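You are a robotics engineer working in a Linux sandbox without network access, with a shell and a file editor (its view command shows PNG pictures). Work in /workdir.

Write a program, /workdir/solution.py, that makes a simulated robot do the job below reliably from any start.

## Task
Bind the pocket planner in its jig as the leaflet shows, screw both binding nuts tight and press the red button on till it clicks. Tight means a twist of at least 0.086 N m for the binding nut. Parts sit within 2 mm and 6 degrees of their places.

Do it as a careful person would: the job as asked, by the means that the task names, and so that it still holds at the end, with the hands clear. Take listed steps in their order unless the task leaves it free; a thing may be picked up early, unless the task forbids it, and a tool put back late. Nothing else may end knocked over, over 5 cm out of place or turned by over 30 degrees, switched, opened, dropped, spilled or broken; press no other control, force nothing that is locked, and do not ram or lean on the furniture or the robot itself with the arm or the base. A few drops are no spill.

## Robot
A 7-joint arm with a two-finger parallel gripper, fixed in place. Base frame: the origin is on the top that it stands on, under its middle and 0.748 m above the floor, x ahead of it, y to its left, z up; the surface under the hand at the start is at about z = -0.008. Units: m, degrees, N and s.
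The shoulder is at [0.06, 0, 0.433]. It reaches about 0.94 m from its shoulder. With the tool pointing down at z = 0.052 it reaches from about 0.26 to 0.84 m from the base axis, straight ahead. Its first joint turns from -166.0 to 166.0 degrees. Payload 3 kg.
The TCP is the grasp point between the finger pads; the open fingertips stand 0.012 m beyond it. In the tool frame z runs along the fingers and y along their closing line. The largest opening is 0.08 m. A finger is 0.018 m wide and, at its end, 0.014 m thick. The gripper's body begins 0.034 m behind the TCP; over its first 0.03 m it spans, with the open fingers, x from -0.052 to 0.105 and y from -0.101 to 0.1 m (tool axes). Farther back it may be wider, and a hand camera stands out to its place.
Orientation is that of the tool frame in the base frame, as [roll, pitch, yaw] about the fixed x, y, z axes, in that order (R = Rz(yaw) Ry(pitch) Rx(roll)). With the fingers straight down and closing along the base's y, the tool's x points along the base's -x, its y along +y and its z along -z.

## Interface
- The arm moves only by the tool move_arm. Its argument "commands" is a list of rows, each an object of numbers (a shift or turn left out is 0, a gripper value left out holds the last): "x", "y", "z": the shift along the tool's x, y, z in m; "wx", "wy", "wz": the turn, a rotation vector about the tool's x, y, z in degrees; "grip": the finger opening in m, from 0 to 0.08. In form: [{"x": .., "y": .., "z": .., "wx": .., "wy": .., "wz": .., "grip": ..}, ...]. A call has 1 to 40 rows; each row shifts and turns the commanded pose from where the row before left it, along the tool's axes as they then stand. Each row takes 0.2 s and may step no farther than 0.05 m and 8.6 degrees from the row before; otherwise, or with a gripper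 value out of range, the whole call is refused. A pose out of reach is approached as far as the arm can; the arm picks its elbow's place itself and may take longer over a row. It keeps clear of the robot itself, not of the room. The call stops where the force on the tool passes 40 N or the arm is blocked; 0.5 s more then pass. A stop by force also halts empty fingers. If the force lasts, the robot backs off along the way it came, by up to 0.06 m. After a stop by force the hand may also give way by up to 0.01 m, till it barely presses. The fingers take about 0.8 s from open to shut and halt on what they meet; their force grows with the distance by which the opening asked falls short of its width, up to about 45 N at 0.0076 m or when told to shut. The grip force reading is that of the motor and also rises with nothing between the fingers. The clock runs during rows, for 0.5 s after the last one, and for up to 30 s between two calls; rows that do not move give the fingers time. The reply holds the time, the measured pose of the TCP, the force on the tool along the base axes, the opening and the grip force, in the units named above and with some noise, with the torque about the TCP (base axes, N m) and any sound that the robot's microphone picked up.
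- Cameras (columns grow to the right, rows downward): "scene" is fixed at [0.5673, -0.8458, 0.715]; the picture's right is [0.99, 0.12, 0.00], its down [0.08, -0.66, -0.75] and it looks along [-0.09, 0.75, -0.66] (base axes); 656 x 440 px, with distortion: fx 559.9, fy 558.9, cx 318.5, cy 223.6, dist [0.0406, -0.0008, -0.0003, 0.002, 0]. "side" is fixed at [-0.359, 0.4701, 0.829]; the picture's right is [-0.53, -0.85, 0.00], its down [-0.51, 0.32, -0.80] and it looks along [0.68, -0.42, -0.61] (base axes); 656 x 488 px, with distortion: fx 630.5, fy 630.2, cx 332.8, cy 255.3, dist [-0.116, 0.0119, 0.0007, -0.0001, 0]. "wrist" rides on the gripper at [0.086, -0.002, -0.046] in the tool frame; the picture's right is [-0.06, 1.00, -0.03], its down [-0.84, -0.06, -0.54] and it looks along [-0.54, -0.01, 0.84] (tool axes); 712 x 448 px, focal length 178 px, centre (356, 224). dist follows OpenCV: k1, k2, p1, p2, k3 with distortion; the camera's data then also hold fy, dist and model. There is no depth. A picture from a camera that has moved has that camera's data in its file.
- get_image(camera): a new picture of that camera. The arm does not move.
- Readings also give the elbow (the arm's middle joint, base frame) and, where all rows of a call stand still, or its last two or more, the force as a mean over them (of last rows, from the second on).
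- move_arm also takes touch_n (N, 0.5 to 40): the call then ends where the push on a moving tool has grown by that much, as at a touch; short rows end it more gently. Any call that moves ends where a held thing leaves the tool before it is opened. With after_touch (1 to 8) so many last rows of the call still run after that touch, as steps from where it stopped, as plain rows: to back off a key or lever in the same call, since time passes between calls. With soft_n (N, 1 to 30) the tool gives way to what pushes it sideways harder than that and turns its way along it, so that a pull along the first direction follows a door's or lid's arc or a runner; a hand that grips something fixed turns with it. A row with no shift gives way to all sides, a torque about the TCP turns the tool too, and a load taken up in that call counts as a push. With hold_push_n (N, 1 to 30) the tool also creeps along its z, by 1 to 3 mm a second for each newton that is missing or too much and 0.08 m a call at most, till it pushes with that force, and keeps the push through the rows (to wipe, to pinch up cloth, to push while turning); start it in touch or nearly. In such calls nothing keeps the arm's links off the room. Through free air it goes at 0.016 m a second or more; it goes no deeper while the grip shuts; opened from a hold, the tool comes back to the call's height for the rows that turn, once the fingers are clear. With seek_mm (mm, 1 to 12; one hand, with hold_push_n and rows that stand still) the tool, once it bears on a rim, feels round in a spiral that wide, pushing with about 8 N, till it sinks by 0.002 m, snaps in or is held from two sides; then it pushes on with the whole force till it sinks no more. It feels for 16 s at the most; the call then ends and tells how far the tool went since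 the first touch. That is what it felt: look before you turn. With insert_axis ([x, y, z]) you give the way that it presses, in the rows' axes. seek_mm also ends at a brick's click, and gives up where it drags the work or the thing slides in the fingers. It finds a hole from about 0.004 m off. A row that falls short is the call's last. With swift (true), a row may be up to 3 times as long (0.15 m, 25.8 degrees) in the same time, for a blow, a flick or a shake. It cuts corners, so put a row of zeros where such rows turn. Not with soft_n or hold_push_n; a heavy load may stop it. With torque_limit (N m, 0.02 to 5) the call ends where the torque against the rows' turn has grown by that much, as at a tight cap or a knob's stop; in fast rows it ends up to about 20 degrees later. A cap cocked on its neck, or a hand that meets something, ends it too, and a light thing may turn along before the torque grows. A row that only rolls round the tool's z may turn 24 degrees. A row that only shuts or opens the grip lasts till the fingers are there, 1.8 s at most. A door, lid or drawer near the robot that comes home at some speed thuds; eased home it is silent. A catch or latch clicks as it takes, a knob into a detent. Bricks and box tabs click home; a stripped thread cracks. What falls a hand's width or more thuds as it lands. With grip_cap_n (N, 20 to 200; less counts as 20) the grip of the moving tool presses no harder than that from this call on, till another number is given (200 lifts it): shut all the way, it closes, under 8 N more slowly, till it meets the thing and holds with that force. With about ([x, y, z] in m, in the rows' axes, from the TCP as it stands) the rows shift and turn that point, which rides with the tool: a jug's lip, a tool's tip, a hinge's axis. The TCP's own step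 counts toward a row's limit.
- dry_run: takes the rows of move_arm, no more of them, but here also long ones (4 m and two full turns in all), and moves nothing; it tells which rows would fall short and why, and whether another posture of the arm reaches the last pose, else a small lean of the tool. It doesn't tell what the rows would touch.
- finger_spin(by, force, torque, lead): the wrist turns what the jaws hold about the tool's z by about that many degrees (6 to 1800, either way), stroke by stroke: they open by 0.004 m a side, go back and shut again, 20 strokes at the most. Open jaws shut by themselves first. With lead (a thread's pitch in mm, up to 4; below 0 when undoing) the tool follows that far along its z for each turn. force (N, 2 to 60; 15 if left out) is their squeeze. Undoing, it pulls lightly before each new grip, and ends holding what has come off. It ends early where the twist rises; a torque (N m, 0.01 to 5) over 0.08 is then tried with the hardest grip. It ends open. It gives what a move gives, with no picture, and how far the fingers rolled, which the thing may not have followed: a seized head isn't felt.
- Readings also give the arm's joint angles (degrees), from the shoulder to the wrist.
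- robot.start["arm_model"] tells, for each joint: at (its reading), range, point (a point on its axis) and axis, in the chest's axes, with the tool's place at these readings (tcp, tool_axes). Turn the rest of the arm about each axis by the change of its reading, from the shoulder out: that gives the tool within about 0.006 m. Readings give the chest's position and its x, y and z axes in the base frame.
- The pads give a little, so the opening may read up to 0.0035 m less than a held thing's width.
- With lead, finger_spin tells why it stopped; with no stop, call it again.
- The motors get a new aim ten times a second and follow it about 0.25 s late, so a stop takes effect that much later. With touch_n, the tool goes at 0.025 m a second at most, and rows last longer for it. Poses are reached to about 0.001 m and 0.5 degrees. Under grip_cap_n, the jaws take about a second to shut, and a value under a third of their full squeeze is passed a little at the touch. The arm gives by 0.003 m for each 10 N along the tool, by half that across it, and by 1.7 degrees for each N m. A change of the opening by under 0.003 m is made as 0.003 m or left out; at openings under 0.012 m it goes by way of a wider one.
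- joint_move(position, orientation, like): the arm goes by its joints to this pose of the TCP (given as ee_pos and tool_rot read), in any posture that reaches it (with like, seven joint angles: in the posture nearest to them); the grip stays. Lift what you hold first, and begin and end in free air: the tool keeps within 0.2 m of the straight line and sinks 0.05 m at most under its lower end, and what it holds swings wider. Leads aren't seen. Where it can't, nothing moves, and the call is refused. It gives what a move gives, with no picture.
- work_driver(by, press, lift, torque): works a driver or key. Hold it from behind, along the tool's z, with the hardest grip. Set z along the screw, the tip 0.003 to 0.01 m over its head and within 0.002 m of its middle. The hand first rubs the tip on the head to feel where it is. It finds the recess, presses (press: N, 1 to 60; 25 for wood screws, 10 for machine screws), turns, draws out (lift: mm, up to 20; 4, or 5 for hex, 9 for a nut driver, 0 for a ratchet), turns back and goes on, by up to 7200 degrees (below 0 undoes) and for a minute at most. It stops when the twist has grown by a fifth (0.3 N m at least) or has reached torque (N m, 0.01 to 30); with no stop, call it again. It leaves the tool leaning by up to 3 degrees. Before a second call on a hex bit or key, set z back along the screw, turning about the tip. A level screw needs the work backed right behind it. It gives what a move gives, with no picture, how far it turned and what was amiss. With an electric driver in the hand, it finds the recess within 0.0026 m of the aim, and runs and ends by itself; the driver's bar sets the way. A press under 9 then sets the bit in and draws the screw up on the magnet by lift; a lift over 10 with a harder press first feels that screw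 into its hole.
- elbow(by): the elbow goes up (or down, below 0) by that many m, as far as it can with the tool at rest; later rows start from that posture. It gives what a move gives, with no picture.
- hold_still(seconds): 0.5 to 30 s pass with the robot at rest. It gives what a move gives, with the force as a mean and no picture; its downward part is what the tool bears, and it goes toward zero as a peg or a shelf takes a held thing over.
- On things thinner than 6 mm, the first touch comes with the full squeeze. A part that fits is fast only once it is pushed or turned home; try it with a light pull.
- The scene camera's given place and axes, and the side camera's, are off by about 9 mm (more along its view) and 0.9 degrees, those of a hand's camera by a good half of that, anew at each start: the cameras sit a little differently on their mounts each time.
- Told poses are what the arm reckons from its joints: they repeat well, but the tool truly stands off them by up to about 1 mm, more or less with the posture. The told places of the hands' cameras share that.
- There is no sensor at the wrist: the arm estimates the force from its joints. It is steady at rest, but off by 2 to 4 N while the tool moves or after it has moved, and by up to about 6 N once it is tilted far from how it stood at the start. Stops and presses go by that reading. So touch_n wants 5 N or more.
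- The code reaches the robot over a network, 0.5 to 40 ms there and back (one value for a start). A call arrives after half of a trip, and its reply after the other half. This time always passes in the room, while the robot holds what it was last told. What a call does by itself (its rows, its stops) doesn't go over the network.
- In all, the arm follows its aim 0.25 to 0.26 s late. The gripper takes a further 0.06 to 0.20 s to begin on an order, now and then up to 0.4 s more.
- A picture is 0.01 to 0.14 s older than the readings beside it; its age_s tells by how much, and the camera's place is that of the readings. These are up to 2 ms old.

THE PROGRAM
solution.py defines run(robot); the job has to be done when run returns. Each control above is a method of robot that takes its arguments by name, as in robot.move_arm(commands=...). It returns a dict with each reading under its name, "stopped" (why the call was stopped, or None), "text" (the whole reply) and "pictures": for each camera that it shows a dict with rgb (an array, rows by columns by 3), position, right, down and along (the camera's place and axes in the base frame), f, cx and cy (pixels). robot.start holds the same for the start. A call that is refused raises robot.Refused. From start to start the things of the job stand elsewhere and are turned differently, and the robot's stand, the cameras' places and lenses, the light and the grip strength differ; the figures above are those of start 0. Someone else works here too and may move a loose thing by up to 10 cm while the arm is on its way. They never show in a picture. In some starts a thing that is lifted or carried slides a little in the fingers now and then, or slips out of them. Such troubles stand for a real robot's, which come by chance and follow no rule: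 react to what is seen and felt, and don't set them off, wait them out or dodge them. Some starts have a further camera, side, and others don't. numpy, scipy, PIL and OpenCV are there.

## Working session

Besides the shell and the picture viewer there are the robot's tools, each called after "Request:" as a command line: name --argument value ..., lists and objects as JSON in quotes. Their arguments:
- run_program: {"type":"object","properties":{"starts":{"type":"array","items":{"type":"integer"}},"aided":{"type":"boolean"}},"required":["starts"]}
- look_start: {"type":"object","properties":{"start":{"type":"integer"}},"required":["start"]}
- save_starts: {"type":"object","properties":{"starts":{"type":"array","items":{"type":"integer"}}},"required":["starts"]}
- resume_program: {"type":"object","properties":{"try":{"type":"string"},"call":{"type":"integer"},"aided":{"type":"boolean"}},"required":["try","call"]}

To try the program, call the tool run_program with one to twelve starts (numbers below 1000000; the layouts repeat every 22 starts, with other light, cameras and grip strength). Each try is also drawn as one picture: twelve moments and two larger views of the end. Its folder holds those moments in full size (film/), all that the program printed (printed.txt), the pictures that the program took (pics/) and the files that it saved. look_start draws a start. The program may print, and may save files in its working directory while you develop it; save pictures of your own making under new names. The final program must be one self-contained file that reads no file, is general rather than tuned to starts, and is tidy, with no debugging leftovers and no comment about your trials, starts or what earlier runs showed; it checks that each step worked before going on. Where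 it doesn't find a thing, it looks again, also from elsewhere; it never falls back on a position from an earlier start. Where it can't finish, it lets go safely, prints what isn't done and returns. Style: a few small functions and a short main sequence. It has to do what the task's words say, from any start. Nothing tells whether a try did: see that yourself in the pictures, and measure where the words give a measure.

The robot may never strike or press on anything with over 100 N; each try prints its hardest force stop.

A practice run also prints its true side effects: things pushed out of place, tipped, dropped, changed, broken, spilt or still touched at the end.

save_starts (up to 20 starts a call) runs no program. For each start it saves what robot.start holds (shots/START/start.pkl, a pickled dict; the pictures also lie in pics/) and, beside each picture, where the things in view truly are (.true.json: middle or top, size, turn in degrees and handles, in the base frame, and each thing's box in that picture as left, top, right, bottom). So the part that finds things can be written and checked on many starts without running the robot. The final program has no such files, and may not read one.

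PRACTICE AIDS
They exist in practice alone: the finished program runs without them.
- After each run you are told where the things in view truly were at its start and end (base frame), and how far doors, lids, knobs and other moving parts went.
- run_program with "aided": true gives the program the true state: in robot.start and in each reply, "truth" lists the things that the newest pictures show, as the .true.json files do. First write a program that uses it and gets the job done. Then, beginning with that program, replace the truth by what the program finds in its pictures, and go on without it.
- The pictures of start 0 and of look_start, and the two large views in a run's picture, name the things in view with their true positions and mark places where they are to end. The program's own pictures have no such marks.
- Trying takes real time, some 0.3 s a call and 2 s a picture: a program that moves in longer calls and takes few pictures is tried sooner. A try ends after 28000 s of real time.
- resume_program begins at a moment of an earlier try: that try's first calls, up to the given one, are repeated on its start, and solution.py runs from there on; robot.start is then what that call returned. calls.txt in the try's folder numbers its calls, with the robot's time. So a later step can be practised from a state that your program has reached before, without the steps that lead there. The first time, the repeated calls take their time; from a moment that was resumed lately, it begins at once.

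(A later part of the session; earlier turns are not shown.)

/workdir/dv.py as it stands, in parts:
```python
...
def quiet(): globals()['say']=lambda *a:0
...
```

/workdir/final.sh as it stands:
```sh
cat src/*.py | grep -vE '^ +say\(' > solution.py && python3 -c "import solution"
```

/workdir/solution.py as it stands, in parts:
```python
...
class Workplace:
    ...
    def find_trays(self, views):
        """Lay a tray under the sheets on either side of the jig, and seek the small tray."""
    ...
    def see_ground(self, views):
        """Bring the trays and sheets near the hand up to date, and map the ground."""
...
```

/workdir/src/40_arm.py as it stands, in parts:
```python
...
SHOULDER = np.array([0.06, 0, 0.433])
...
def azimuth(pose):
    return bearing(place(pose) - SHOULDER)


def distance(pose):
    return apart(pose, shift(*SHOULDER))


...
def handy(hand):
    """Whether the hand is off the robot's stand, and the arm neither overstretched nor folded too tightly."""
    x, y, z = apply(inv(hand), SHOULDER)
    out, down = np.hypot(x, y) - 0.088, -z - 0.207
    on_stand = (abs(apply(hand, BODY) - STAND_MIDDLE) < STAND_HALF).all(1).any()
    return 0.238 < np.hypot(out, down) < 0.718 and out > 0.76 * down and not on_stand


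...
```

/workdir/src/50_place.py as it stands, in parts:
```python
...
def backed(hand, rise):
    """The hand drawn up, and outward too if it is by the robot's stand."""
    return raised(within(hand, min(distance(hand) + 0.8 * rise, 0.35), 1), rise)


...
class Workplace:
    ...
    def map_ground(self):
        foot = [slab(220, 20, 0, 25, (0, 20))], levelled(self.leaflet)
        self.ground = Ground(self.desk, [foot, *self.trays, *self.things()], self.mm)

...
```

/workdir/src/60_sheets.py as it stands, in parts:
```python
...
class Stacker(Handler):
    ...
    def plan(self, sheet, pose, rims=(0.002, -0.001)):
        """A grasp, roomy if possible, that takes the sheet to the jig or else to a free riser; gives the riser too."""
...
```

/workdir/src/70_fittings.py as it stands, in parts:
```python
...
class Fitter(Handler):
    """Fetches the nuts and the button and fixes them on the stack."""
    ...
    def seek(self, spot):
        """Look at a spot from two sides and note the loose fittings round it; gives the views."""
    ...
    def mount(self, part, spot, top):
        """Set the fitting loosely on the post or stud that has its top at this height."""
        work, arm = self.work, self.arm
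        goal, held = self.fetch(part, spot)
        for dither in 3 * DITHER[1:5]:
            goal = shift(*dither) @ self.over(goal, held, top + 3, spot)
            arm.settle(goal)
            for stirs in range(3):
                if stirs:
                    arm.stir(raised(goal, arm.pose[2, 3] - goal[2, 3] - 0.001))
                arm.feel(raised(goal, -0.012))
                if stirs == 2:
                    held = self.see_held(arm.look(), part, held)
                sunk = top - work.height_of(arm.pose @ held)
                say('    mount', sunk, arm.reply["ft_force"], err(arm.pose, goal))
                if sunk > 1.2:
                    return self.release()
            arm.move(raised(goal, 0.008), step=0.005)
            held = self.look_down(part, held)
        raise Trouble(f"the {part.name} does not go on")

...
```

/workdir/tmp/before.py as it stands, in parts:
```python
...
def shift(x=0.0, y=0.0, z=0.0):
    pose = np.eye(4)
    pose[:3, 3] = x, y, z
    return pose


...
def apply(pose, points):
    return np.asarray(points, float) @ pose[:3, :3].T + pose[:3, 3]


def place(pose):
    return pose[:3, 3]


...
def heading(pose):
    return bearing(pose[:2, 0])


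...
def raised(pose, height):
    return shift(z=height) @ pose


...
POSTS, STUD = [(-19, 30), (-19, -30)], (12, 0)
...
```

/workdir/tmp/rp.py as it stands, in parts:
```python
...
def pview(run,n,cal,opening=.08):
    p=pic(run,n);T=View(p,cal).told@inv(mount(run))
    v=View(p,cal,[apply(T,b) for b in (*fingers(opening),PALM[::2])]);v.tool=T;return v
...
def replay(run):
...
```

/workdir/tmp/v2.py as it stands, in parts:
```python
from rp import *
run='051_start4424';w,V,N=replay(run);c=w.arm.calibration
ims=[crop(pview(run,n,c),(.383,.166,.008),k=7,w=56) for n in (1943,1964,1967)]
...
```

```bash
cd /workdir && sed -i 's/if sunk > 1.2:/if sunk > (2 if part is NUT else 1.2):/' src/70_fittings.py && sh final.sh && python3 lint.py; awk 'length>120' solution.py | wc -l; diff old/final_050.py solution.py; cp solution.py old/final_054.py; rm -rf old/src_054; cp -r src old/src_054; export PYTHONPATH=$PYTHONPATH:.:tmp; python3 - <<'E'
from rp import *
import dv
run='051_start4424';w,V,N=replay(run);w.find_trays(V)
for ns in (48,),(52,55),(80,),(528,532),(729,732):
    vs=[pview(run,n,w.arm.calibration) for n in ns];w.arm.pose=vs[-1].tool;w.see_ground(vs)
E
```

```text
unused run
no attr Handler see_held 1292
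0
320c320
< Fit = namedtuple("Fit", "pose body detail whole")
---
> Fit = namedtuple("Fit", "pose body detail whole support")
326a327
>     Its support is the number of edge points that were found, less the number of those that were missed.
348c349,350
<     return Fit(pose, *(hits[some].sum() / max(some.sum(), 20) for some in (body, ~body, body | ~body)))
---
>     shares = [hits[some].sum() / max(some.sum(), 20) for some in (body, ~body, body | ~body)]
>     return Fit(pose, *shares, hits.sum() - (~hits).sum())
388a391,394
> def support(found):
>     return found.support
> 
> 
1038c1044
<             found = max((fit(views, model, guess, rise=0, grow=0.02, reach=4) for guess in guesses), key=quality)
---
>             found = max((fit(views, model, guess, rise=0, grow=0.02, reach=4) for guess in guesses), key=support)
1077,1080c1083,1086
<                 arm.grip(0, 45)
<                 start = levelled(arm.pose)
<                 arm.try_move(end, step=0.003, twist=1, rest=2, touch_n=15)
<                 self.move_tray(index, level_at(arm.pose, start[2, 3]) @ turn(z=heading(arm.pose)) @ inv(start))
---
>                 if caught := arm.grip(0, 45) > 0.0015:
>                     start = levelled(arm.pose)
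>                     arm.try_move(end, step=0.003, twist=1, rest=2, touch_n=15)
>                     self.move_tray(index, level_at(arm.pose, start[2, 3]) @ turn(z=heading(arm.pose)) @ inv(start))
1084c1090
<                 return True
---
>                 return caught
1093a1100,1112
>     def see_tray(self, views, index):
>         """Bring a tray's pose up to date from some views. A wide move needs better proof."""
>         def merit(found):
>             return found.support - 60 * (apart(found.pose, pose) > 0.012)
> 
>         model, pose = self.trays[index]
>         views = [view.without(self.things() + self.trays[:index] + self.trays[index + 1:]) for view in views]
>         guesses = [guess for guess in both_ways(search(views[0], model, pose, 0.11, 3))
>                    if abs(heading(inv(pose) @ guess)) < 30]
>         found = max((fit(views, model, guess, rise=0, reach=10) for guess in [pose, *guesses]), key=merit)
>         if merit(found) > max(fit(views, model, pose, rise=0, reach=1.5).support + 20, 0):
>             self.move_tray(index, found.pose @ inv(pose))
> 
1096,1097c1115
<         bare = [view.without(self.things()) for view in views]
<         for index, (model, pose) in enumerate(self.trays):
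---
>         for index, (_, pose) in enumerate(self.trays):
1099,1102c1117
<                 guesses = [pose] + [facing(guess, pose) for guess in search(bare[0], model, pose, 0.11, 3)]
<                 found = max((fit(bare, model, guess, rise=0, reach=10) for guess in guesses), key=quality)
<                 if found.whole > max(fit(bare, model, pose, rise=0, reach=1.5).whole + 0.04, 0.5):
<                     self.move_tray(index, found.pose @ inv(pose))
---
>                 self.see_tray(views, index)
1746c1761
<                 if sunk > 1.2:
---
>                 if sunk > (2 if part is NUT else 1.2):
    tray [-3.32 -1.82 -1.  ] 0.8511031661407381 0.823302043070127 0.6479083665338645
    tray [-0.68  0.21 -0.59] 0.8491522939620983 0.8391401037805782 0.5448717948717948
    tray [-473.44  163.54 -108.71] 0.9632459610929215 0.8790637191157347 0.49870801033591733
    tray 0 [-2.03 -8.7   0.11] 157 -43
    tray 2 [ 0.  0. -0.] 0 0
    tray 0 [ 0.14  1.64 -0.17] 154 152
    tray 1 [ 0.21 -3.75  0.07] 210 58
    tray 2 [ 0.  0. -0.] 0 0
    tray 2 [-1.67 -0.59  0.06] 254 246
    tray 0 [ 0.58  9.29 -0.19] 462 331
    tray 2 [-1.29 -0.17  0.15] 236 230
```

Request:
run_program --starts '[4424,222,223,224,228,230,231,232,233,234,235,239]'

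```text
start 4424: the program ran to its end; ended at 1427 s after 640 calls; force stops 0; side effects: none; picture: runs/056_start4424/film.png
truly, at the start (base frame, m): binding jig middle [0.47, 0.03, 0.012], turned -139.0 degrees; back cover middle [0.467, 0.334, 0.027], turned -121.0 degrees; page block middle [0.721, 0.276, 0.012], turned -141.0 degrees; pink divider middle [0.336, -0.148, 0.01], turned -106.0 degrees; page block middle [0.193, -0.192, 0.012], turned 81.0 degrees; purple divider middle [0.237, -0.035, 0.01], turned -105.0 degrees; page block middle [0.59, 0.179, 0.012], turned -146.0 degrees; green divider middle [0.219, -0.109, 0.01], turned 80.0 degrees; page block middle [0.651, 0.227, 0.012], turned 30.0 degrees; yellow divider middle [0.362, -0.076, 0.01], turned -109.0 degrees; page block middle [0.578, 0.327, 0.012], turned 25.0 degrees; orange divider middle [0.316, -0.227, 0.01], turned -115.0 degrees; front cover middle [0.64, 0.379, 0.013], turned 22.0 degrees; binding nut middle [0.383, 0.166, 0.008], turned 2.0 degrees; binding nut middle [0.301, 0.139, 0.008], turned 143.0 degrees; cover button middle [0.345, 0.168, 0.007], turned 74.0 degrees
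truly, at the end (base frame, m): binding jig middle [0.47, 0.03, 0.012], turned -139.0 degrees; back cover middle [0.471, 0.03, 0.047], turned -138.0 degrees; page block middle [0.47, 0.03, 0.047], turned -138.0 degrees; pink divider middle [0.468, 0.032, 0.033], turned -138.0 degrees; page block middle [0.47, 0.03, 0.053], turned -138.0 degrees; purple divider middle [0.467, 0.033, 0.039], turned -138.0 degrees; page block middle [0.471, 0.03, 0.03], turned -138.0 degrees; green divider middle [0.467, 0.033, 0.044], turned -138.0 degrees; page block middle [0.47, 0.03, 0.036], turned -138.0 degrees; yellow divider middle [0.467, 0.034, 0.05], turned -138.0 degrees; page block middle [0.47, 0.03, 0.041], turned -138.0 degrees; orange divider middle [0.468, 0.033, 0.056], turned -138.0 degrees; front cover middle [0.47, 0.03, 0.06], turned -138.0 degrees; binding nut middle [0.465, 0.067, 0.066], turned -116.0 degrees; binding nut middle [0.507, 0.02, 0.066], turned -154.0 degrees; cover button middle [0.461, 0.022, 0.065], turned -90.0 degrees
page block: it slipped out of the fingers
page block: it slipped out of the fingers
The planner is bound.

start 222: the program ran to its end; ended at 1362 s after 631 calls; force stops 0; side effects: none; picture: runs/056_start222/film.png
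truly, at the start (base frame, m): binding jig middle [0.47, 0.03, 0.012], turned -139.0 degrees; back cover middle [0.467, 0.334, 0.027], turned -121.0 degrees; page block middle [0.721, 0.276, 0.012], turned -141.0 degrees; pink divider middle [0.336, -0.148, 0.01], turned -106.0 degrees; page block middle [0.193, -0.192, 0.012], turned 81.0 degrees; purple divider middle [0.237, -0.035, 0.01], turned -105.0 degrees; page block middle [0.59, 0.179, 0.012], turned -146.0 degrees; green divider middle [0.219, -0.109, 0.01], turned 80.0 degrees; page block middle [0.651, 0.227, 0.012], turned 30.0 degrees; yellow divider middle [0.362, -0.076, 0.01], turned -109.0 degrees; page block middle [0.578, 0.327, 0.012], turned 25.0 degrees; orange divider middle [0.316, -0.227, 0.01], turned -115.0 degrees; front cover middle [0.64, 0.379, 0.013], turned 22.0 degrees; binding nut middle [0.383, 0.166, 0.008], turned 2.0 degrees; binding nut middle [0.301, 0.139, 0.008], turned 143.0 degrees; cover button middle [0.345, 0.168, 0.007], turned 74.0 degrees
truly, at the end (base frame, m): binding jig middle [0.47, 0.03, 0.012], turned -139.0 degrees; back cover middle [0.471, 0.03, 0.047], turned -138.0 degrees; page block middle [0.471, 0.03, 0.047], turned -138.0 degrees; pink divider middle [0.468, 0.033, 0.033], turned -138.0 degrees; page block middle [0.47, 0.03, 0.053], turned -138.0 degrees; purple divider middle [0.468, 0.033, 0.039], turned -138.0 degrees; page block middle [0.471, 0.03, 0.03], turned -138.0 degrees; green divider middle [0.468, 0.034, 0.044], turned -138.0 degrees; page block middle [0.471, 0.03, 0.036], turned -138.0 degrees; yellow divider middle [0.468, 0.034, 0.05], turned -138.0 degrees; page block middle [0.471, 0.031, 0.041], turned -139.0 degrees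; orange divider middle [0.467, 0.033, 0.056], turned -138.0 degrees; front cover middle [0.47, 0.03, 0.06], turned -138.0 degrees; binding nut middle [0.465, 0.067, 0.066], turned -119.0 degrees; binding nut middle [0.507, 0.019, 0.066], turned -161.0 degrees; cover button middle [0.461, 0.022, 0.065], turned -90.0 degrees
The planner is bound.

start 223: the program ran to its end; ended at 1355 s after 593 calls; force stops 0; side effects: none; picture: runs/056_start223/film.png
truly, at the start (base frame, m): binding jig middle [0.387, 0.348, 0.016], turned 3.0 degrees; back cover middle [0.25, 0.186, 0.031], turned 161.0 degrees; page block middle [0.064, 0.397, 0.018], turned -14.0 degrees; pink divider middle [0.531, 0.233, 0.017], turned -175.0 degrees; page block middle [0.152, 0.393, 0.018], turned 163.0 degrees; purple divider middle [0.599, 0.381, 0.017], turned 28.0 degrees; page block middle [0.706, 0.251, 0.018], turned 11.0 degrees; green divider middle [0.512, 0.377, 0.017], turned 9.0 degrees; page block middle [0.057, 0.258, 0.018], turned -171.0 degrees; yellow divider middle [0.697, 0.392, 0.017], turned -140.0 degrees; page block middle [0.155, 0.251, 0.018], turned 172.0 degrees; orange divider middle [0.622, 0.243, 0.017], turned -161.0 degrees; front cover middle [0.241, 0.401, 0.019], turned 155.0 degrees; binding nut middle [0.357, 0.185, 0.014], turned -23.0 degrees; binding nut middle [0.406, 0.201, 0.014], turned 7.0 degrees; cover button middle [0.438, 0.184, 0.013], turned -97.0 degrees
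truly, at the end (base frame, m): binding jig middle [0.387, 0.348, 0.016], turned 3.0 degrees; back cover middle [0.387, 0.348, 0.048], turned 4.0 degrees; page block middle [0.386, 0.349, 0.038], turned 4.0 degrees; pink divider middle [0.387, 0.345, 0.035], turned 4.0 degrees; page block middle [0.387, 0.349, 0.032], turned 4.0 degrees; purple divider middle [0.387, 0.345, 0.041], turned 4.0 degrees; page block middle [0.386, 0.349, 0.043], turned 4.0 degrees; green divider middle [0.387, 0.345, 0.046], turned 4.0 degrees; page block middle [0.386, 0.349, 0.054], turned 4.0 degrees; yellow divider middle [0.387, 0.345, 0.052], turned 4.0 degrees; page block middle [0.386, 0.349, 0.049], turned 4.0 degrees; orange divider middle [0.386, 0.345, 0.057], turned 4.0 degrees; front cover middle [0.386, 0.349, 0.061], turned 4.0 degrees; binding nut middle [0.37, 0.318, 0.066], turned -169.0 degrees; binding nut middle [0.366, 0.377, 0.066], turned -138.0 degrees; cover button middle [0.398, 0.35, 0.065], turned 82.0 degrees
The planner is bound.

start 224: the program ran to its end; ended at 2648 s after 1175 calls; force stops 0; side effects: none; picture: runs/056_start224/film.png
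truly, at the start (base frame, m): binding jig middle [0.45, 0.393, 0.008], turned 5.0 degrees; back cover middle [0.328, 0.251, 0.028], turned -84.0 degrees; page block middle [0.125, 0.4, 0.008], turned 16.0 degrees; pink divider middle [0.602, 0.411, 0.007], turned -180.0 degrees; page block middle [0.14, 0.271, 0.008], turned 6.0 degrees; purple divider middle [0.624, 0.266, 0.007], turned -9.0 degrees; page block middle [0.298, 0.417, 0.008], turned 12.0 degrees; green divider middle [0.704, 0.284, 0.007], turned -6.0 degrees; page block middle [0.789, 0.299, 0.008], turned 8.0 degrees; yellow divider middle [0.773, 0.432, 0.007], turned -176.0 degrees; page block middle [0.226, 0.274, 0.008], turned -175.0 degrees; orange divider middle [0.691, 0.422, 0.007], turned -167.0 degrees; front cover middle [0.213, 0.406, 0.009], turned -2.0 degrees; binding nut middle [0.422, 0.23, 0.004], turned -16.0 degrees; binding nut middle [0.55, 0.246, -0.004], turned 129.0 degrees; cover button middle [0.495, 0.213, 0.003], turned -151.0 degrees
truly, at the end (base frame, m): binding jig middle [0.45, 0.393, 0.008], turned 5.0 degrees; back cover middle [0.451, 0.393, 0.041], turned 6.0 degrees; page block middle [0.451, 0.393, 0.036], turned 6.0 degrees; pink divider middle [0.451, 0.389, 0.028], turned 6.0 degrees; page block middle [0.45, 0.393, 0.048], turned 6.0 degrees; purple divider middle [0.451, 0.389, 0.033], turned 6.0 degrees; page block middle [0.451, 0.393, 0.025], turned 6.0 degrees; green divider middle [0.451, 0.388, 0.039], turned 5.0 degrees; page block middle [0.45, 0.393, 0.042], turned 6.0 degrees; yellow divider middle [0.451, 0.389, 0.045], turned 6.0 degrees; page block middle [0.45, 0.393, 0.031], turned 6.0 degrees; orange divider middle [0.451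, 0.389, 0.051], turned 6.0 degrees; front cover middle [0.45, 0.393, 0.055], turned 6.0 degrees; binding nut middle [0.428, 0.422, 0.06], turned -44.0 degrees; binding nut middle [0.434, 0.36, 0.06], turned -44.0 degrees; cover button middle [0.463, 0.395, 0.059], turned 34.0 degrees
back cover: it slipped out of the fingers
page block: the fingers missed the page block
page block: it slipped out of the fingers
page block: the page block is hemmed in
page block: the page block is hemmed in
page block: the page block is hemmed in
page block: the page block is hemmed in
page block: the page block is hemmed in
front cover: it slipped out of the fingers
The planner is bound.

start 228: the program ran to its end; ended at 859 s after 573 calls; force stops 0; side effects: none; picture: runs/056_start228/film.png
truly, at the start (base frame, m): binding jig middle [0.358, -0.243, 0.015], turned -97.0 degrees; back cover middle [0.243, -0.081, 0.035], turned -136.0 degrees; page block middle [0.386, 0.081, 0.016], turned 102.0 degrees; pink divider middle [0.205, -0.468, 0.015], turned -88.0 degrees; page block middle [0.376, -0.001, 0.016], turned 100.0 degrees; purple divider middle [0.347, -0.459, 0.015], turned -97.0 degrees; page block middle [0.369, -0.091, 0.016], turned 82.0 degrees; green divider middle [0.343, -0.549, 0.015], turned 107.0 degrees; page block middle [0.218, -0.549, 0.016], turned 79.0 degrees; yellow divider middle [0.205, -0.378, 0.015], turned -88.0 degrees; page block middle [0.244, 0.018, 0.016], turned -88.0 degrees; orange divider middle [0.338, -0.38, 0.015], turned -80.0 degrees; front cover middle [0.255, 0.092, 0.017], turned -82.0 degrees; binding nut middle [0.152, -0.205, 0.012], turned 84.0 degrees; binding nut middle [0.154, -0.281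, 0.012], turned 90.0 degrees; cover button middle [0.177, -0.253, 0.011], turned 112.0 degrees
truly, at the end (base frame, m): binding jig middle [0.358, -0.242, 0.015], turned -97.0 degrees; back cover middle [0.359, -0.242, 0.047], turned -97.0 degrees; page block middle [0.359, -0.243, 0.041], turned -97.0 degrees; pink divider middle [0.355, -0.242, 0.033], turned -97.0 degrees; page block middle [0.359, -0.242, 0.036], turned -97.0 degrees; purple divider middle [0.355, -0.242, 0.039], turned -97.0 degrees; page block middle [0.358, -0.242, 0.031], turned -97.0 degrees; green divider middle [0.355, -0.242, 0.044], turned -96.0 degrees; page block middle [0.359, -0.242, 0.047], turned -97.0 degrees; yellow divider middle [0.355, -0.242, 0.049], turned -97.0 degrees; page block middle [0.359, -0.242, 0.052], turned -97.0 degrees; orange divider middle [0.355, -0.242, 0.055], turned -97.0 degrees; front cover middle [0.359, -0.242, 0.059], turned -97.0 degrees; binding nut middle [0.152, -0.205, 0.012], turned 84.0 degrees; binding nut middle [0.154, -0.281, 0.012], turned 90.0 degrees; cover button middle [0.177, -0.253, 0.011], turned 112.0 degrees
binding nut: the arm fell short
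binding nut: the arm fell short
binding nut: the arm fell short
binding nut: the arm fell short
binding nut: the arm fell short
binding nut: the arm fell short
Stopped, because the binding nut is not in its place. Not done: binding nut, binding nut, button

start 230: the program ran to its end; ended at 1600 s after 851 calls; force stops 0; side effects: none; picture: runs/056_start230/film.png
truly, at the start (base frame, m): binding jig middle [0.471, 0.315, 0.012], turned -2.0 degrees; back cover middle [0.346, 0.139, 0.023], turned -173.0 degrees; page block middle [0.153, 0.385, 0.012], turned -15.0 degrees; pink divider middle [0.806, 0.314, 0.011], turned 174.0 degrees; page block middle [0.795, 0.177, 0.012], turned 152.0 degrees; purple divider middle [0.616, 0.188, 0.011], turned -26.0 degrees; page block middle [0.325, 0.363, 0.012], turned 20.0 degrees; green divider middle [0.631, 0.325, 0.011], turned 27.0 degrees; page block middle [0.131, 0.25, 0.012], turned -178.0 degrees; yellow divider middle [0.722, 0.321, 0.011], turned -179.0 degrees; page block middle [0.221, 0.236, 0.012], turned 171.0 degrees; orange divider middle [0.703, 0.183, 0.011], turned -23.0 degrees; front cover middle [0.236, 0.371, 0.014], turned 178.0 degrees; binding nut middle [0.431, 0.138, 0.009], turned 25.0 degrees; binding nut middle [0.526, 0.13, 0.009], turned 153.0 degrees; cover button middle [0.495, 0.135, 0.008], turned 135.0 degrees
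truly, at the end (base frame, m): binding jig middle [0.468, 0.261, 0.012], turned 1.0 degrees; back cover middle [0.468, 0.26, 0.045], turned 1.0 degrees; page block middle [0.468, 0.261, 0.04], turned 2.0 degrees; pink divider middle [0.468, 0.257, 0.032], turned 1.0 degrees; page block middle [0.468, 0.261, 0.034], turned 1.0 degrees; purple divider middle [0.468, 0.256, 0.037], turned 2.0 degrees; page block middle [0.468, 0.26, 0.029], turned 1.0 degrees; green divider middle [0.468, 0.256, 0.043], turned 2.0 degrees; page block middle [0.468, 0.261, 0.052], turned 2.0 degrees; yellow divider middle [0.468, 0.257, 0.049], turned 2.0 degrees; page block middle [0.468, 0.26, 0.046], turned 2.0 degrees; orange divider middle [0.468, 0.256, 0.055], turned 1.0 degrees; front cover middle [0.468, 0.26, 0.059], turned 1.0 degrees; binding nut middle [0.448, 0.291, 0.064], turned 119.0 degrees; binding nut middle [0.449, 0.229, 0.064], turned -154.0 degrees; cover button middle [0.48, 0.261, 0.063], turned 135.0 degrees
page block: it slipped out of the fingers
green divider: it slipped out of the fingers
green divider: the fingers missed the green divider
page block: it slipped out of the fingers
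front cover: it slipped out of the fingers
The planner is bound.

start 231: the program ran to its end; ended at 1562 s after 788 calls; force stops 0; side effects: none; picture: runs/056_start231/film.png
truly, at the start (base frame, m): binding jig middle [0.432, -0.097, 0.011], turned -157.0 degrees; back cover middle [0.505, 0.1, 0.03], turned 37.0 degrees; page block middle [0.713, 0.132, 0.011], turned -154.0 degrees; pink divider middle [0.259, -0.264, 0.01], turned -160.0 degrees; page block middle [0.658, 0.073, 0.011], turned -152.0 degrees; purple divider middle [0.321, -0.211, 0.01], turned -155.0 degrees; page block middle [0.598, 0.012, 0.011], turned -139.0 degrees; green divider middle [0.173, -0.16, 0.01], turned 46.0 degrees; page block middle [0.112, -0.218, 0.011], turned 29.0 degrees; yellow divider middle [0.243, -0.108, 0.01], turned 41.0 degrees; page block middle [0.561, 0.165, 0.011], turned -140.0 degrees; orange divider middle [0.19, -0.316, 0.01], turned 26.0 degrees; front cover middle [0.62, 0.216, 0.012], turned 33.0 degrees; binding nut middle [0.351, 0.078, 0.008], turned 2.0 degrees; binding nut middle [0.321, 0.048, 0.008], turned 88.0 degrees; cover button middle [0.301, 0.01, 0.007], turned -25.0 degrees
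truly, at the end (base frame, m): binding jig middle [0.432, -0.097, 0.011], turned -157.0 degrees; back cover middle [0.432, -0.097, 0.044], turned -157.0 degrees; page block middle [0.433, -0.097, 0.044], turned -157.0 degrees; pink divider middle [0.431, -0.094, 0.03], turned -157.0 degrees; page block middle [0.433, -0.097, 0.033], turned -157.0 degrees; purple divider middle [0.43, -0.093, 0.036], turned -157.0 degrees; page block middle [0.432, -0.098, 0.027], turned -157.0 degrees; green divider middle [0.43, -0.093, 0.042], turned -157.0 degrees; page block middle [0.433, -0.097, 0.05], turned -157.0 degrees; yellow divider middle [0.431, -0.093, 0.047], turned -157.0 degrees; page block middle [0.432, -0.097, 0.039], turned -157.0 degrees; orange divider middle [0.431, -0.093, 0.053], turned -156.0 degrees; front cover middle [0.432, -0.097, 0.057], turned -157.0 degrees; binding nut middle [0.462, -0.118, 0.062], turned 81.0 degrees; binding nut middle [0.438, -0.062, 0.062], turned 24.0 degrees; cover button middle [0.421, -0.102, 0.061], turned -72.0 degrees
back cover: it slipped out of the fingers
page block: it slipped out of the fingers
front cover: it slipped out of the fingers
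binding nut: it slipped out of the fingers
The planner is bound.

start 232: the program ran to its end; ended at 1575 s after 902 calls; force stops 2, the hardest at 40 N; side effects: none; picture: runs/056_start232/film.png
truly, at the start (base frame, m): binding jig middle [0.478, 0.302, 0.015], turned 15.0 degrees; back cover middle [0.356, 0.199, 0.036], turned 49.0 degrees; page block middle [0.17, 0.285, 0.017], turned 31.0 degrees; pink divider middle [0.736, 0.185, 0.015], turned -179.0 degrees; page block middle [0.258, 0.299, 0.017], turned 19.0 degrees; purple divider middle [0.643, 0.174, 0.015], turned -20.0 degrees; page block middle [0.822, 0.207, 0.017], turned -12.0 degrees; green divider middle [0.721, 0.333, 0.015], turned 22.0 degrees; page block middle [0.19, 0.142, 0.017], turned 15.0 degrees; yellow divider middle [0.808, 0.338, 0.015], turned 30.0 degrees; page block middle [0.276, 0.158, 0.017], turned -167.0 degrees; orange divider middle [0.629, 0.316, 0.015], turned -172.0 degrees; front cover middle [0.341, 0.313, 0.018], turned 21.0 degrees; binding nut middle [0.459, 0.16, 0.011], turned -65.0 degrees; binding nut middle [0.561, 0.169, 0.011], turned 144.0 degrees; cover button middle [0.512, 0.164, 0.01], turned -144.0 degrees
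truly, at the end (base frame, m): binding jig middle [0.477, 0.303, 0.015], turned 15.0 degrees; back cover middle [0.477, 0.303, 0.048], turned 15.0 degrees; page block middle [0.477, 0.304, 0.037], turned 15.0 degrees; pink divider middle [0.478, 0.3, 0.035], turned 15.0 degrees; page block middle [0.477, 0.303, 0.032], turned 15.0 degrees; purple divider middle [0.479, 0.3, 0.04], turned 15.0 degrees; page block middle [0.478, 0.304, 0.043], turned 15.0 degrees; green divider middle [0.478, 0.299, 0.046], turned 15.0 degrees; page block middle [0.478, 0.304, 0.054], turned 15.0 degrees; yellow divider middle [0.479, 0.3, 0.052], turned 15.0 degrees; page block middle [0.478, 0.304, 0.049], turned 15.0 degrees; orange divider middle [0.478, 0.3, 0.057], turned 15.0 degrees; front cover middle [0.477, 0.304, 0.061], turned 15.0 degrees; binding nut middle [0.451, 0.328, 0.067], turned -55.0 degrees; binding nut middle [0.467, 0.269, 0.067], turned -28.0 degrees; cover button middle [0.489, 0.307, 0.066], turned -132.0 degrees
yellow divider: the fingers missed the yellow divider
The planner is bound.

start 233: the program ran to its end; ended at 1600 s after 831 calls; force stops 0; side effects: none; picture: runs/056_start233/film.png
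truly, at the start (base frame, m): binding jig middle [0.523, 0.24, 0.006], turned -4.0 degrees; back cover middle [0.363, 0.123, 0.026], turned -178.0 degrees; page block middle [0.823, 0.101, 0.008], turned -166.0 degrees; pink divider middle [0.744, 0.235, 0.007], turned 165.0 degrees; page block middle [0.261, 0.304, 0.008], turned -4.0 degrees; purple divider middle [0.651, 0.1, 0.007], turned -2.0 degrees; page block middle [0.35, 0.298, 0.008], turned 173.0 degrees; green divider middle [0.652, 0.228, 0.007], turned -172.0 degrees; page block middle [0.172, 0.173, 0.008], turned -10.0 degrees; yellow divider middle [0.827, 0.233, 0.007], turned -2.0 degrees; page block middle [0.26, 0.171, 0.008], turned 178.0 degrees; orange divider middle [0.734, 0.094, 0.007], turned -169.0 degrees; front cover middle [0.175, 0.307, 0.009], turned -178.0 degrees; binding nut middle [0.445, 0.083, 0.004], turned 105.0 degrees; binding nut middle [0.512, 0.084, 0.004], turned 175.0 degrees; cover button middle [0.555, 0.098, 0.003], turned 119.0 degrees
truly, at the end (base frame, m): binding jig middle [0.524, 0.24, 0.006], turned -4.0 degrees; back cover middle [0.524, 0.24, 0.037], turned -3.0 degrees; page block middle [0.523, 0.24, 0.033], turned -4.0 degrees; pink divider middle [0.523, 0.237, 0.025], turned -4.0 degrees; page block middle [0.523, 0.24, 0.027], turned -4.0 degrees; purple divider middle [0.523, 0.237, 0.03], turned -4.0 degrees; page block middle [0.523, 0.241, 0.022], turned -4.0 degrees; green divider middle [0.524, 0.237, 0.035], turned -3.0 degrees; page block middle [0.523, 0.241, 0.043], turned -3.0 degrees; yellow divider middle [0.523, 0.237, 0.041], turned -4.0 degrees; page block middle [0.523, 0.24, 0.038], turned -4.0 degrees; orange divider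 middle [0.523, 0.236, 0.046], turned -3.0 degrees; front cover middle [0.523, 0.24, 0.05], turned -4.0 degrees; binding nut middle [0.504, 0.213, 0.055], turned 101.0 degrees; binding nut middle [0.507, 0.27, 0.055], turned -2.0 degrees; cover button middle [0.535, 0.239, 0.054], turned 119.0 degrees
green divider: it slipped out of the fingers
page block: it slipped out of the fingers
orange divider: it slipped out of the fingers
The planner is bound.

start 234: the program ran to its end; ended at 2221 s after 1185 calls; force stops 1, the hardest at 51 N; side effects: none; picture: runs/056_start234/film.png
truly, at the start (base frame, m): binding jig middle [0.435, 0.009, 0.01], turned -32.0 degrees; back cover middle [0.275, 0.051, 0.03], turned 116.0 degrees; page block middle [0.22, 0.265, 0.011], turned 133.0 degrees; pink divider middle [0.48, -0.152, 0.01], turned -14.0 degrees; page block middle [0.285, 0.208, 0.011], turned 135.0 degrees; purple divider middle [0.561, -0.037, 0.01], turned -43.0 degrees; page block middle [0.631, -0.255, 0.011], turned 148.0 degrees; green divider middle [0.552, -0.203, 0.01], turned 141.0 degrees; page block middle [0.133, 0.163, 0.011], turned 143.0 degrees; yellow divider middle [0.71, -0.143, 0.01], turned 136.0 degrees; page block middle [0.2, 0.105, 0.011], turned 151.0 degrees; orange divider middle [0.629, -0.09, 0.01], turned 141.0 degrees; front cover middle [0.357, 0.15, 0.013], turned -46.0 degrees; binding nut middle [0.299, -0.094, 0.007], turned -116.0 degrees; binding nut middle [0.372, -0.141, 0.007], turned -16.0 degrees; cover button middle [0.326, -0.116, 0.006], turned -123.0 degrees
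truly, at the end (base frame, m): binding jig middle [0.435, 0.009, 0.01], turned -32.0 degrees; back cover middle [0.436, 0.009, 0.042], turned -32.0 degrees; page block middle [0.436, 0.009, 0.037], turned -32.0 degrees; pink divider middle [0.434, 0.005, 0.029], turned -32.0 degrees; page block middle [0.436, 0.009, 0.026], turned -32.0 degrees; purple divider middle [0.434, 0.006, 0.034], turned -32.0 degrees; page block middle [0.436, 0.008, 0.032], turned -32.0 degrees; green divider middle [0.434, 0.006, 0.04], turned -32.0 degrees; page block middle [0.133, 0.163, 0.011], turned 143.0 degrees; yellow divider middle [0.435, 0.006, 0.045], turned -31.0 degrees; page block middle [0.437, 0.009, 0.043], turned -32.0 degrees; orange divider middle [0.629, -0.088, 0.01], turned 144.0 degrees; front cover middle [0.357, 0.149, 0.013], turned -43.0 degrees; binding nut middle [0.299, -0.094, 0.007], turned -116.0 degrees; binding nut middle [0.372, -0.141, 0.007], turned -16.0 degrees; cover button middle [0.326, -0.116, 0.006], turned -123.0 degrees
back cover: it slipped out of the fingers
page block: it slipped out of the fingers
page block: the arm fell short
page block: the page block can't be taken
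page block: stopped in row 4: the force on the tool passed its limit at 51 N (the readings are from after the stop); the commanded pose is now the measured one
page block: the page block can't be taken
page block: the page block can't be taken
page block: the page block can't be taken
page block: the page block can't be taken
Stopped, because the page block is not in its place. Not done: page block, orange divider, front cover, binding nut, binding nut, button

start 235: the program ran to its end; ended at 2174 s after 1136 calls; force stops 0; side effects: none; picture: runs/056_start235/film.png
truly, at the start (base frame, m): binding jig middle [0.535, -0.038, 0.017], turned -42.0 degrees; back cover middle [0.349, -0.037, 0.038], turned 126.0 degrees; page block middle [0.34, 0.224, 0.018], turned 121.0 degrees; pink divider middle [0.628, -0.329, 0.017], turned 151.0 degrees; page block middle [0.408, 0.155, 0.018], turned 150.0 degrees; purple divider middle [0.552, -0.272, 0.017], turned 120.0 degrees; page block middle [0.699, -0.378, 0.018], turned 136.0 degrees; green divider middle [0.794, -0.269, 0.017], turned -7.0 degrees; page block middle [0.236, 0.123, 0.018], turned 126.0 degrees; yellow divider middle [0.711, -0.209, 0.017], turned -23.0 degrees; page block middle [0.475, 0.079, 0.018], turned 147.0 degrees; orange divider middle [0.648, -0.154, 0.017], turned -36.0 degrees; front cover middle [0.296, 0.049, 0.02], turned 134.0 degrees; binding nut middle [0.372, -0.132, 0.013], turned -25.0 degrees; binding nut middle [0.418, -0.204, 0.013], turned 103.0 degrees; cover button middle [0.395, -0.161, 0.012], turned -90.0 degrees
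truly, at the end (base frame, m): binding jig middle [0.535, -0.038, 0.017], turned -42.0 degrees; back cover middle [0.535, -0.038, 0.051], turned -41.0 degrees; page block middle [0.536, -0.038, 0.045], turned -41.0 degrees; pink divider middle [0.532, -0.041, 0.037], turned -41.0 degrees; page block middle [0.535, -0.038, 0.04], turned -41.0 degrees; purple divider middle [0.532, -0.041, 0.043], turned -41.0 degrees; page block middle [0.535, -0.038, 0.051], turned -41.0 degrees; green divider middle [0.532, -0.041, 0.048], turned -41.0 degrees; page block middle [0.535, -0.039, 0.057], turned -41.0 degrees; yellow divider middle [0.533, -0.041, 0.054], turned -41.0 degrees; page block middle [0.535, -0.038, 0.034], turned -41.0 degrees; orange divider middle [0.532, -0.041, 0.06], turned -41.0 degrees; front cover middle [0.535, -0.037, 0.064], turned -41.0 degrees; binding nut middle [0.5, -0.048, 0.07], turned 42.0 degrees; binding nut middle [0.541, -0.001, 0.07], turned 26.0 degrees; cover button middle [0.545, -0.046, 0.069], turned 93.0 degrees
back cover: it slipped out of the fingers
page block: it slipped out of the fingers
page block: the fingers missed the page block
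page block: the page block can't be taken
front cover: it slipped out of the fingers
binding nut: it slipped out of the fingers
binding nut: it slipped out of the fingers
binding nut: it slipped out of the fingers
The planner is bound.

start 239: the program ran to its end; ended at 1508 s after 782 calls; force stops 0; side effects: none; picture: runs/056_start239/film.png
truly, at the start (base frame, m): binding jig middle [0.388, 0.378, 0.014], turned -7.0 degrees; back cover middle [0.238, 0.275, 0.034], turned 178.0 degrees; page block middle [0.725, 0.261, 0.015], turned 32.0 degrees; pink divider middle [0.545, 0.251, 0.014], turned 10.0 degrees; page block middle [0.154, 0.407, 0.015], turned 5.0 degrees; purple divider middle [0.639, 0.397, 0.014], turned 148.0 degrees; page block middle [0.245, 0.409, 0.015], turned -168.0 degrees; green divider middle [0.548, 0.399, 0.014], turned 169.0 degrees; page block middle [0.071, 0.262, 0.015], turned -8.0 degrees; yellow divider middle [0.63, 0.256, 0.014], turned 15.0 degrees; page block middle [0.16, 0.266, 0.015], turned 174.0 degrees; orange divider middle [0.721, 0.395, 0.014], turned 156.0 degrees; front cover middle [0.066, 0.4, 0.017], turned -7.0 degrees; binding nut middle [0.367, 0.237, 0.011], turned -16.0 degrees; binding nut middle [0.455, 0.2, 0.006], turned -3.0 degrees; cover button middle [0.401, 0.248, 0.01], turned -2.0 degrees
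truly, at the end (base frame, m): binding jig middle [0.388, 0.378, 0.014], turned -7.0 degrees; back cover middle [0.387, 0.378, 0.046], turned -7.0 degrees; page block middle [0.387, 0.378, 0.041], turned -7.0 degrees; pink divider middle [0.387, 0.375, 0.033], turned -7.0 degrees; page block middle [0.388, 0.379, 0.035], turned -7.0 degrees; purple divider middle [0.387, 0.375, 0.038], turned -7.0 degrees; page block middle [0.387, 0.379, 0.03], turned -7.0 degrees; green divider middle [0.387, 0.375, 0.044], turned -7.0 degrees; page block middle [0.387, 0.379, 0.052], turned -7.0 degrees; yellow divider middle [0.387, 0.374, 0.049], turned -7.0 degrees; page block middle [0.387, 0.379, 0.046], turned -7.0 degrees; orange divider middle [0.387, 0.375, 0.055], turned -7.0 degrees; front cover middle [0.387, 0.378, 0.058], turned -7.0 degrees; binding nut middle [0.372, 0.41, 0.064], turned -68.0 degrees; binding nut middle [0.365, 0.351, 0.064], turned -28.0 degrees; cover button middle [0.399, 0.377, 0.063], turned -8.0 degrees
yellow divider: it slipped out of the fingers
front cover: it slipped out of the fingers
The planner is bound.
```

```bash
cd /workdir; tail -100 runs/056_start228/calls.txt | awk '{printf "%s:%s:%s ", $1, $2, substr($4,1,1)}'; echo; ls runs/056_start228/pics/*.png | sed 's/.*\///;s/_.*//' | sort -n | tail -22 | tr '\n' ' '
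```

```text
474:719.1:g 475:723.5:d 476:723.5:d 477:725.1:m 478:726.7:j 479:728.4:m 480:729.9:m 481:732.4:m 482:733.8:m 483:735.8:h 484:737.8:h 485:738.5:m 486:739.9:m 487:741.9:m 488:744.1:j 489:746.2:m 490:746.2:g 491:746.9:m 492:748.0:m 493:750.4:j 494:752.6:m 495:753.8:m 496:753.8:g 497:755.3:m 498:756.7:j 499:758.2:m 500:759.3:m 501:759.3:g 502:761.9:d 503:761.9:d 504:763.4:m 505:765.1:j 506:766.8:m 507:768.3:m 508:770.8:m 509:772.2:m 510:774.2:h 511:776.2:h 512:777.0:m 513:778.3:m 514:780.3:m 515:782.5:j 516:784.6:m 517:784.6:g 518:785.4:m 519:786.5:m 520:788.2:j 521:789.7:m 522:790.8:m 523:790.8:g 524:792.3:m 525:793.8:j 526:795.4:m 527:796.5:m 528:796.5:g 529:799.2:d 530:799.2:d 531:800.7:m 532:802.3:j 533:804.0:m 534:805.5:m 535:808.1:m 536:809.5:m 537:811.5:h 538:813.5:h 539:814.2:m 540:815.5:m 541:817.5:m 542:819.0:j 543:820.3:m 544:820.3:g 545:821.1:m 546:822.2:m 547:823.9:j 548:825.4:m 549:826.5:m 550:826.5:g 551:828.1:m 552:829.4:j 553:830.9:m 554:832.0:m 555:832.1:g 556:835.9:d 557:836.0:d 558:837.5:m 559:839.1:j 560:840.8:m 561:842.3:m 562:844.9:m 563:846.2:m 564:848.3:h 565:850.3:h 566:851.0:m 567:852.3:m 568:854.3:m 569:855.8:j 570:857.1:m 571:857.1:g 572:857.9:m 573:859.2:m 
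440 443 449 452 458 463 480 486 491 508 514 519 536 542 547 564 570 575 591 598 603 619 
```

View /workdir/runs/056_start228/film.png

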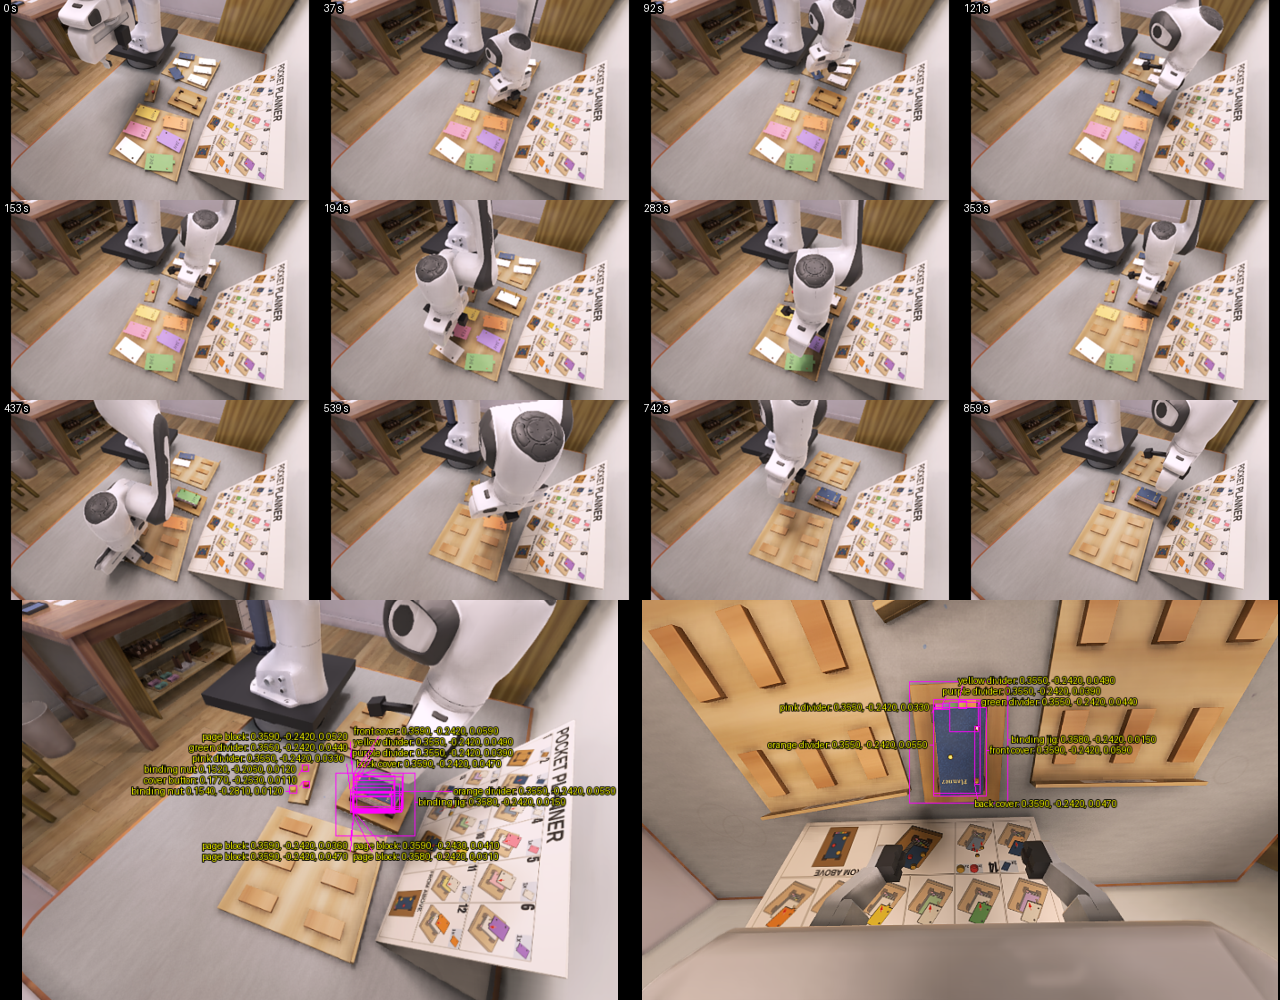

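Request:
save_starts --starts '[228,234,224,232,235]'

```text
shots/228: start.pkl, pics/000_scene.true.json, pics/000_wrist.true.json, pics/000_side.true.json
shots/234: start.pkl, pics/000_scene.true.json, pics/000_wrist.true.json, pics/000_side.true.json
shots/224: start.pkl, pics/000_scene.true.json, pics/000_wrist.true.json, pics/000_side.true.json
shots/232: start.pkl, pics/000_scene.true.json, pics/000_wrist.true.json, pics/000_side.true.json
shots/235: start.pkl, pics/000_scene.true.json, pics/000_wrist.true.json, pics/000_side.true.json
```

```bash
cd /workdir && export PYTHONPATH=$PYTHONPATH:.:tmp OMP_NUM_THREADS=1 && cat > tmp/f228.py <<'E'
from rp import *
import dv
def nums(hand):
    x, y, z = apply(inv(hand), SHOULDER);out, down = np.hypot(x, y) - 0.088, -z - 0.207
    return np.array([np.hypot(out,down),out/down]),handy(hand)
for run,ns in ('056_start228',(458,463)),('056_start228',(486,491)),('056_start228',(598,603)):
    quiet();w,V,N=replay(run);w.find_trays(V);w.stack=36;w.loose=[]
    vs=[pview(run,n,w.arm.calibration) for n in ns];w.arm.pose=vs[-1].tool;w.two_views=lambda s:vs
    w.can_reach=lambda h:True;w.can_carry=lambda h,g:True
    F=Fitter(w);F.seek(shift(.152,-.205,0));w.see_ground(vs);dv.say=print
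    all_=w.loose
    for c,p in all_:
        w.loose=[e for e in all_ if e[1] is not p];w.map_ground()
        h,_=F.plan(p,POSTS[0]);print(c,place(p),distance(h),heading(h)-azimuth(h),[nums(q) for q in (h,raised(h,.043),backed(h,.07))])
E
python3 tmp/f228.py | sed 's/array//g;s/np.//g'; sed -n '/def fetch/,/def lay/p' src/60*
```

```text
  plan 3.0 90.0 0.0 -1.3877787807814457e-14
brass [ 0.155 -0.282  0.005] 0.29737510572389086 82.98680381072545 [(([0.294, 1.014]), True), (([0.266, 1.281]), True), (([0.295, 1.919]), True)]
  plan 3.0 255.0 10.000000000000028 -0.34729635533387165
brass [ 0.152 -0.205  0.006] 0.22557341508831605 242.12938460962962 [(([0.253, 0.984]), True), (([0.221, 1.251]), False_), (([0.249, 2.1  ]), True)]
  plan 3.0 90.0 0.0 -1.3877787807814457e-14
red [ 0.178 -0.253  0.005] 0.2793845028015143 76.68640232149005 [(([0.282, 0.924]), True), (([0.252, 1.166]), True), (([0.283, 1.805]), True)]
  plan 3.0 255.0 10.000000000000028 -0.3472963553337884
brass [ 0.152 -0.205  0.006] 0.2257533584149042 242.16083103300483 [(([0.253, 0.988]), True), (([0.221, 1.257]), False_), (([0.249, 2.112]), True)]
  plan 3.0 90.0 0.0 -4.5947617333512086e-33
brass [ 0.155 -0.282  0.006] 0.297251716360702 82.99346285439535 [(([0.294, 1.016]), True), (([0.265, 1.284]), True), (([0.295, 1.927]), True)]
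  plan 3.0 90.0 0.0 -1.3877787807814457e-14
red [ 0.178 -0.253  0.006] 0.2793856956257155 76.6917658513799 [(([0.281, 0.927]), True), (([0.252, 1.171]), True), (([0.282, 1.814]), True)]
  plan 3.0 90.0 0.0 -4.5947617333512086e-33
brass [ 0.155 -0.282  0.005] 0.297602910923526 82.96027930872387 [(([0.294, 1.015]), True), (([0.266, 1.282]), True), (([0.295, 1.919]), True)]
  plan 3.0 255.0 10.000000000000028 -0.3472963553338439
brass [ 0.152 -0.205  0.006] 0.22579071354730182 242.08704672409135 [(([0.253, 0.986]), True), (([0.221, 1.253]), False_), (([0.249, 2.103]), True)]
  plan 3.0 90.0 0.0 -1.3877787807814457e-14
red [ 0.178 -0.253  0.005] 0.27939858060058587 76.64274009365842 [(([0.282, 0.926]), True), (([0.252, 1.17 ]), True), (([0.283, 1.811]), True)]
    def fetch(self, sheet):
        """Get the sheet into a neat grasp; if it lies awkwardly, by way of a free riser or after dragging it."""
        work = self.work
        for _ in range(8):
            pose = self.find(sheet)
            work.loose.insert(0, (sheet.colour, pose))
            grasp, riser = self.plan(sheet, pose) or (None, None)
            if grasp is None:
                self.free(sheet, pose)
            elif (held := self.pick(sheet, pose, grasp)) is not None:
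                work.loose.pop(0)
                if riser is None:
                    return held
                self.arm.move(raised(self.arm.aim, 0.012), backed(self.arm.aim, 0.035))
                self.put_down(riser @ inv(self.see_held(self.arm.look(), sheet, held)))
                work.loose.insert(0, (sheet.colour, riser))
        raise Trouble(f"the {sheet.name} can't be taken")

    def line_up(self, sheet, held, height, dither):
        """Hold the sheet level and exactly over its place; gives how it sits in the fingers."""
        for _ in range(4):
            self.arm.settle(shift(*dither) @ self.work.stack_pose(height) @ inv(held))
            held = self.look_down(sheet, held)
            miss = inv(shift(*dither) @ self.work.stack_pose(height)) @ self.arm.pose @ held
            say('    lined', err(miss, np.eye(4)))
            if norm(place(miss)[:2]) < 0.0005 and norm(rotvec(miss)) < 1:
                break
        return held

    def lower(self, held):
        """Lower the sheet to the stack, easing it past the guides and the posts' shoulders; false if it is blocked."""
        work, arm = self.work, self.arm
        tips = apply(arm.pose, fingers(arm.reply["opening"])[:, ::4].reshape(-1, 3))[:, 2].min()
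        bottom = min((arm.pose @ held)[2, 3], tips if work.stack else tips + 0.007)
        goal = raised(arm.aim, work.stack_pose(work.stack + 0.3)[2, 3] - bottom)
        for _ in range(5):
            arm.feel(goal)
            left, height = arm.pose[2, 3] - goal[2, 3], work.height_of(arm.pose @ held)
            say('    lower left', left * 1e3, 'height', height)
            if left < (0.0023 if work.stack else 0.0008) and height < POST_SHOULDER - 1.1:
                return True
            if height > POST_TOP - 4:
                return False
            arm.stir(raised(goal, max(left - 0.001, 0)))
        return left < 0.0023

    def lay(self, sheet, held):
```

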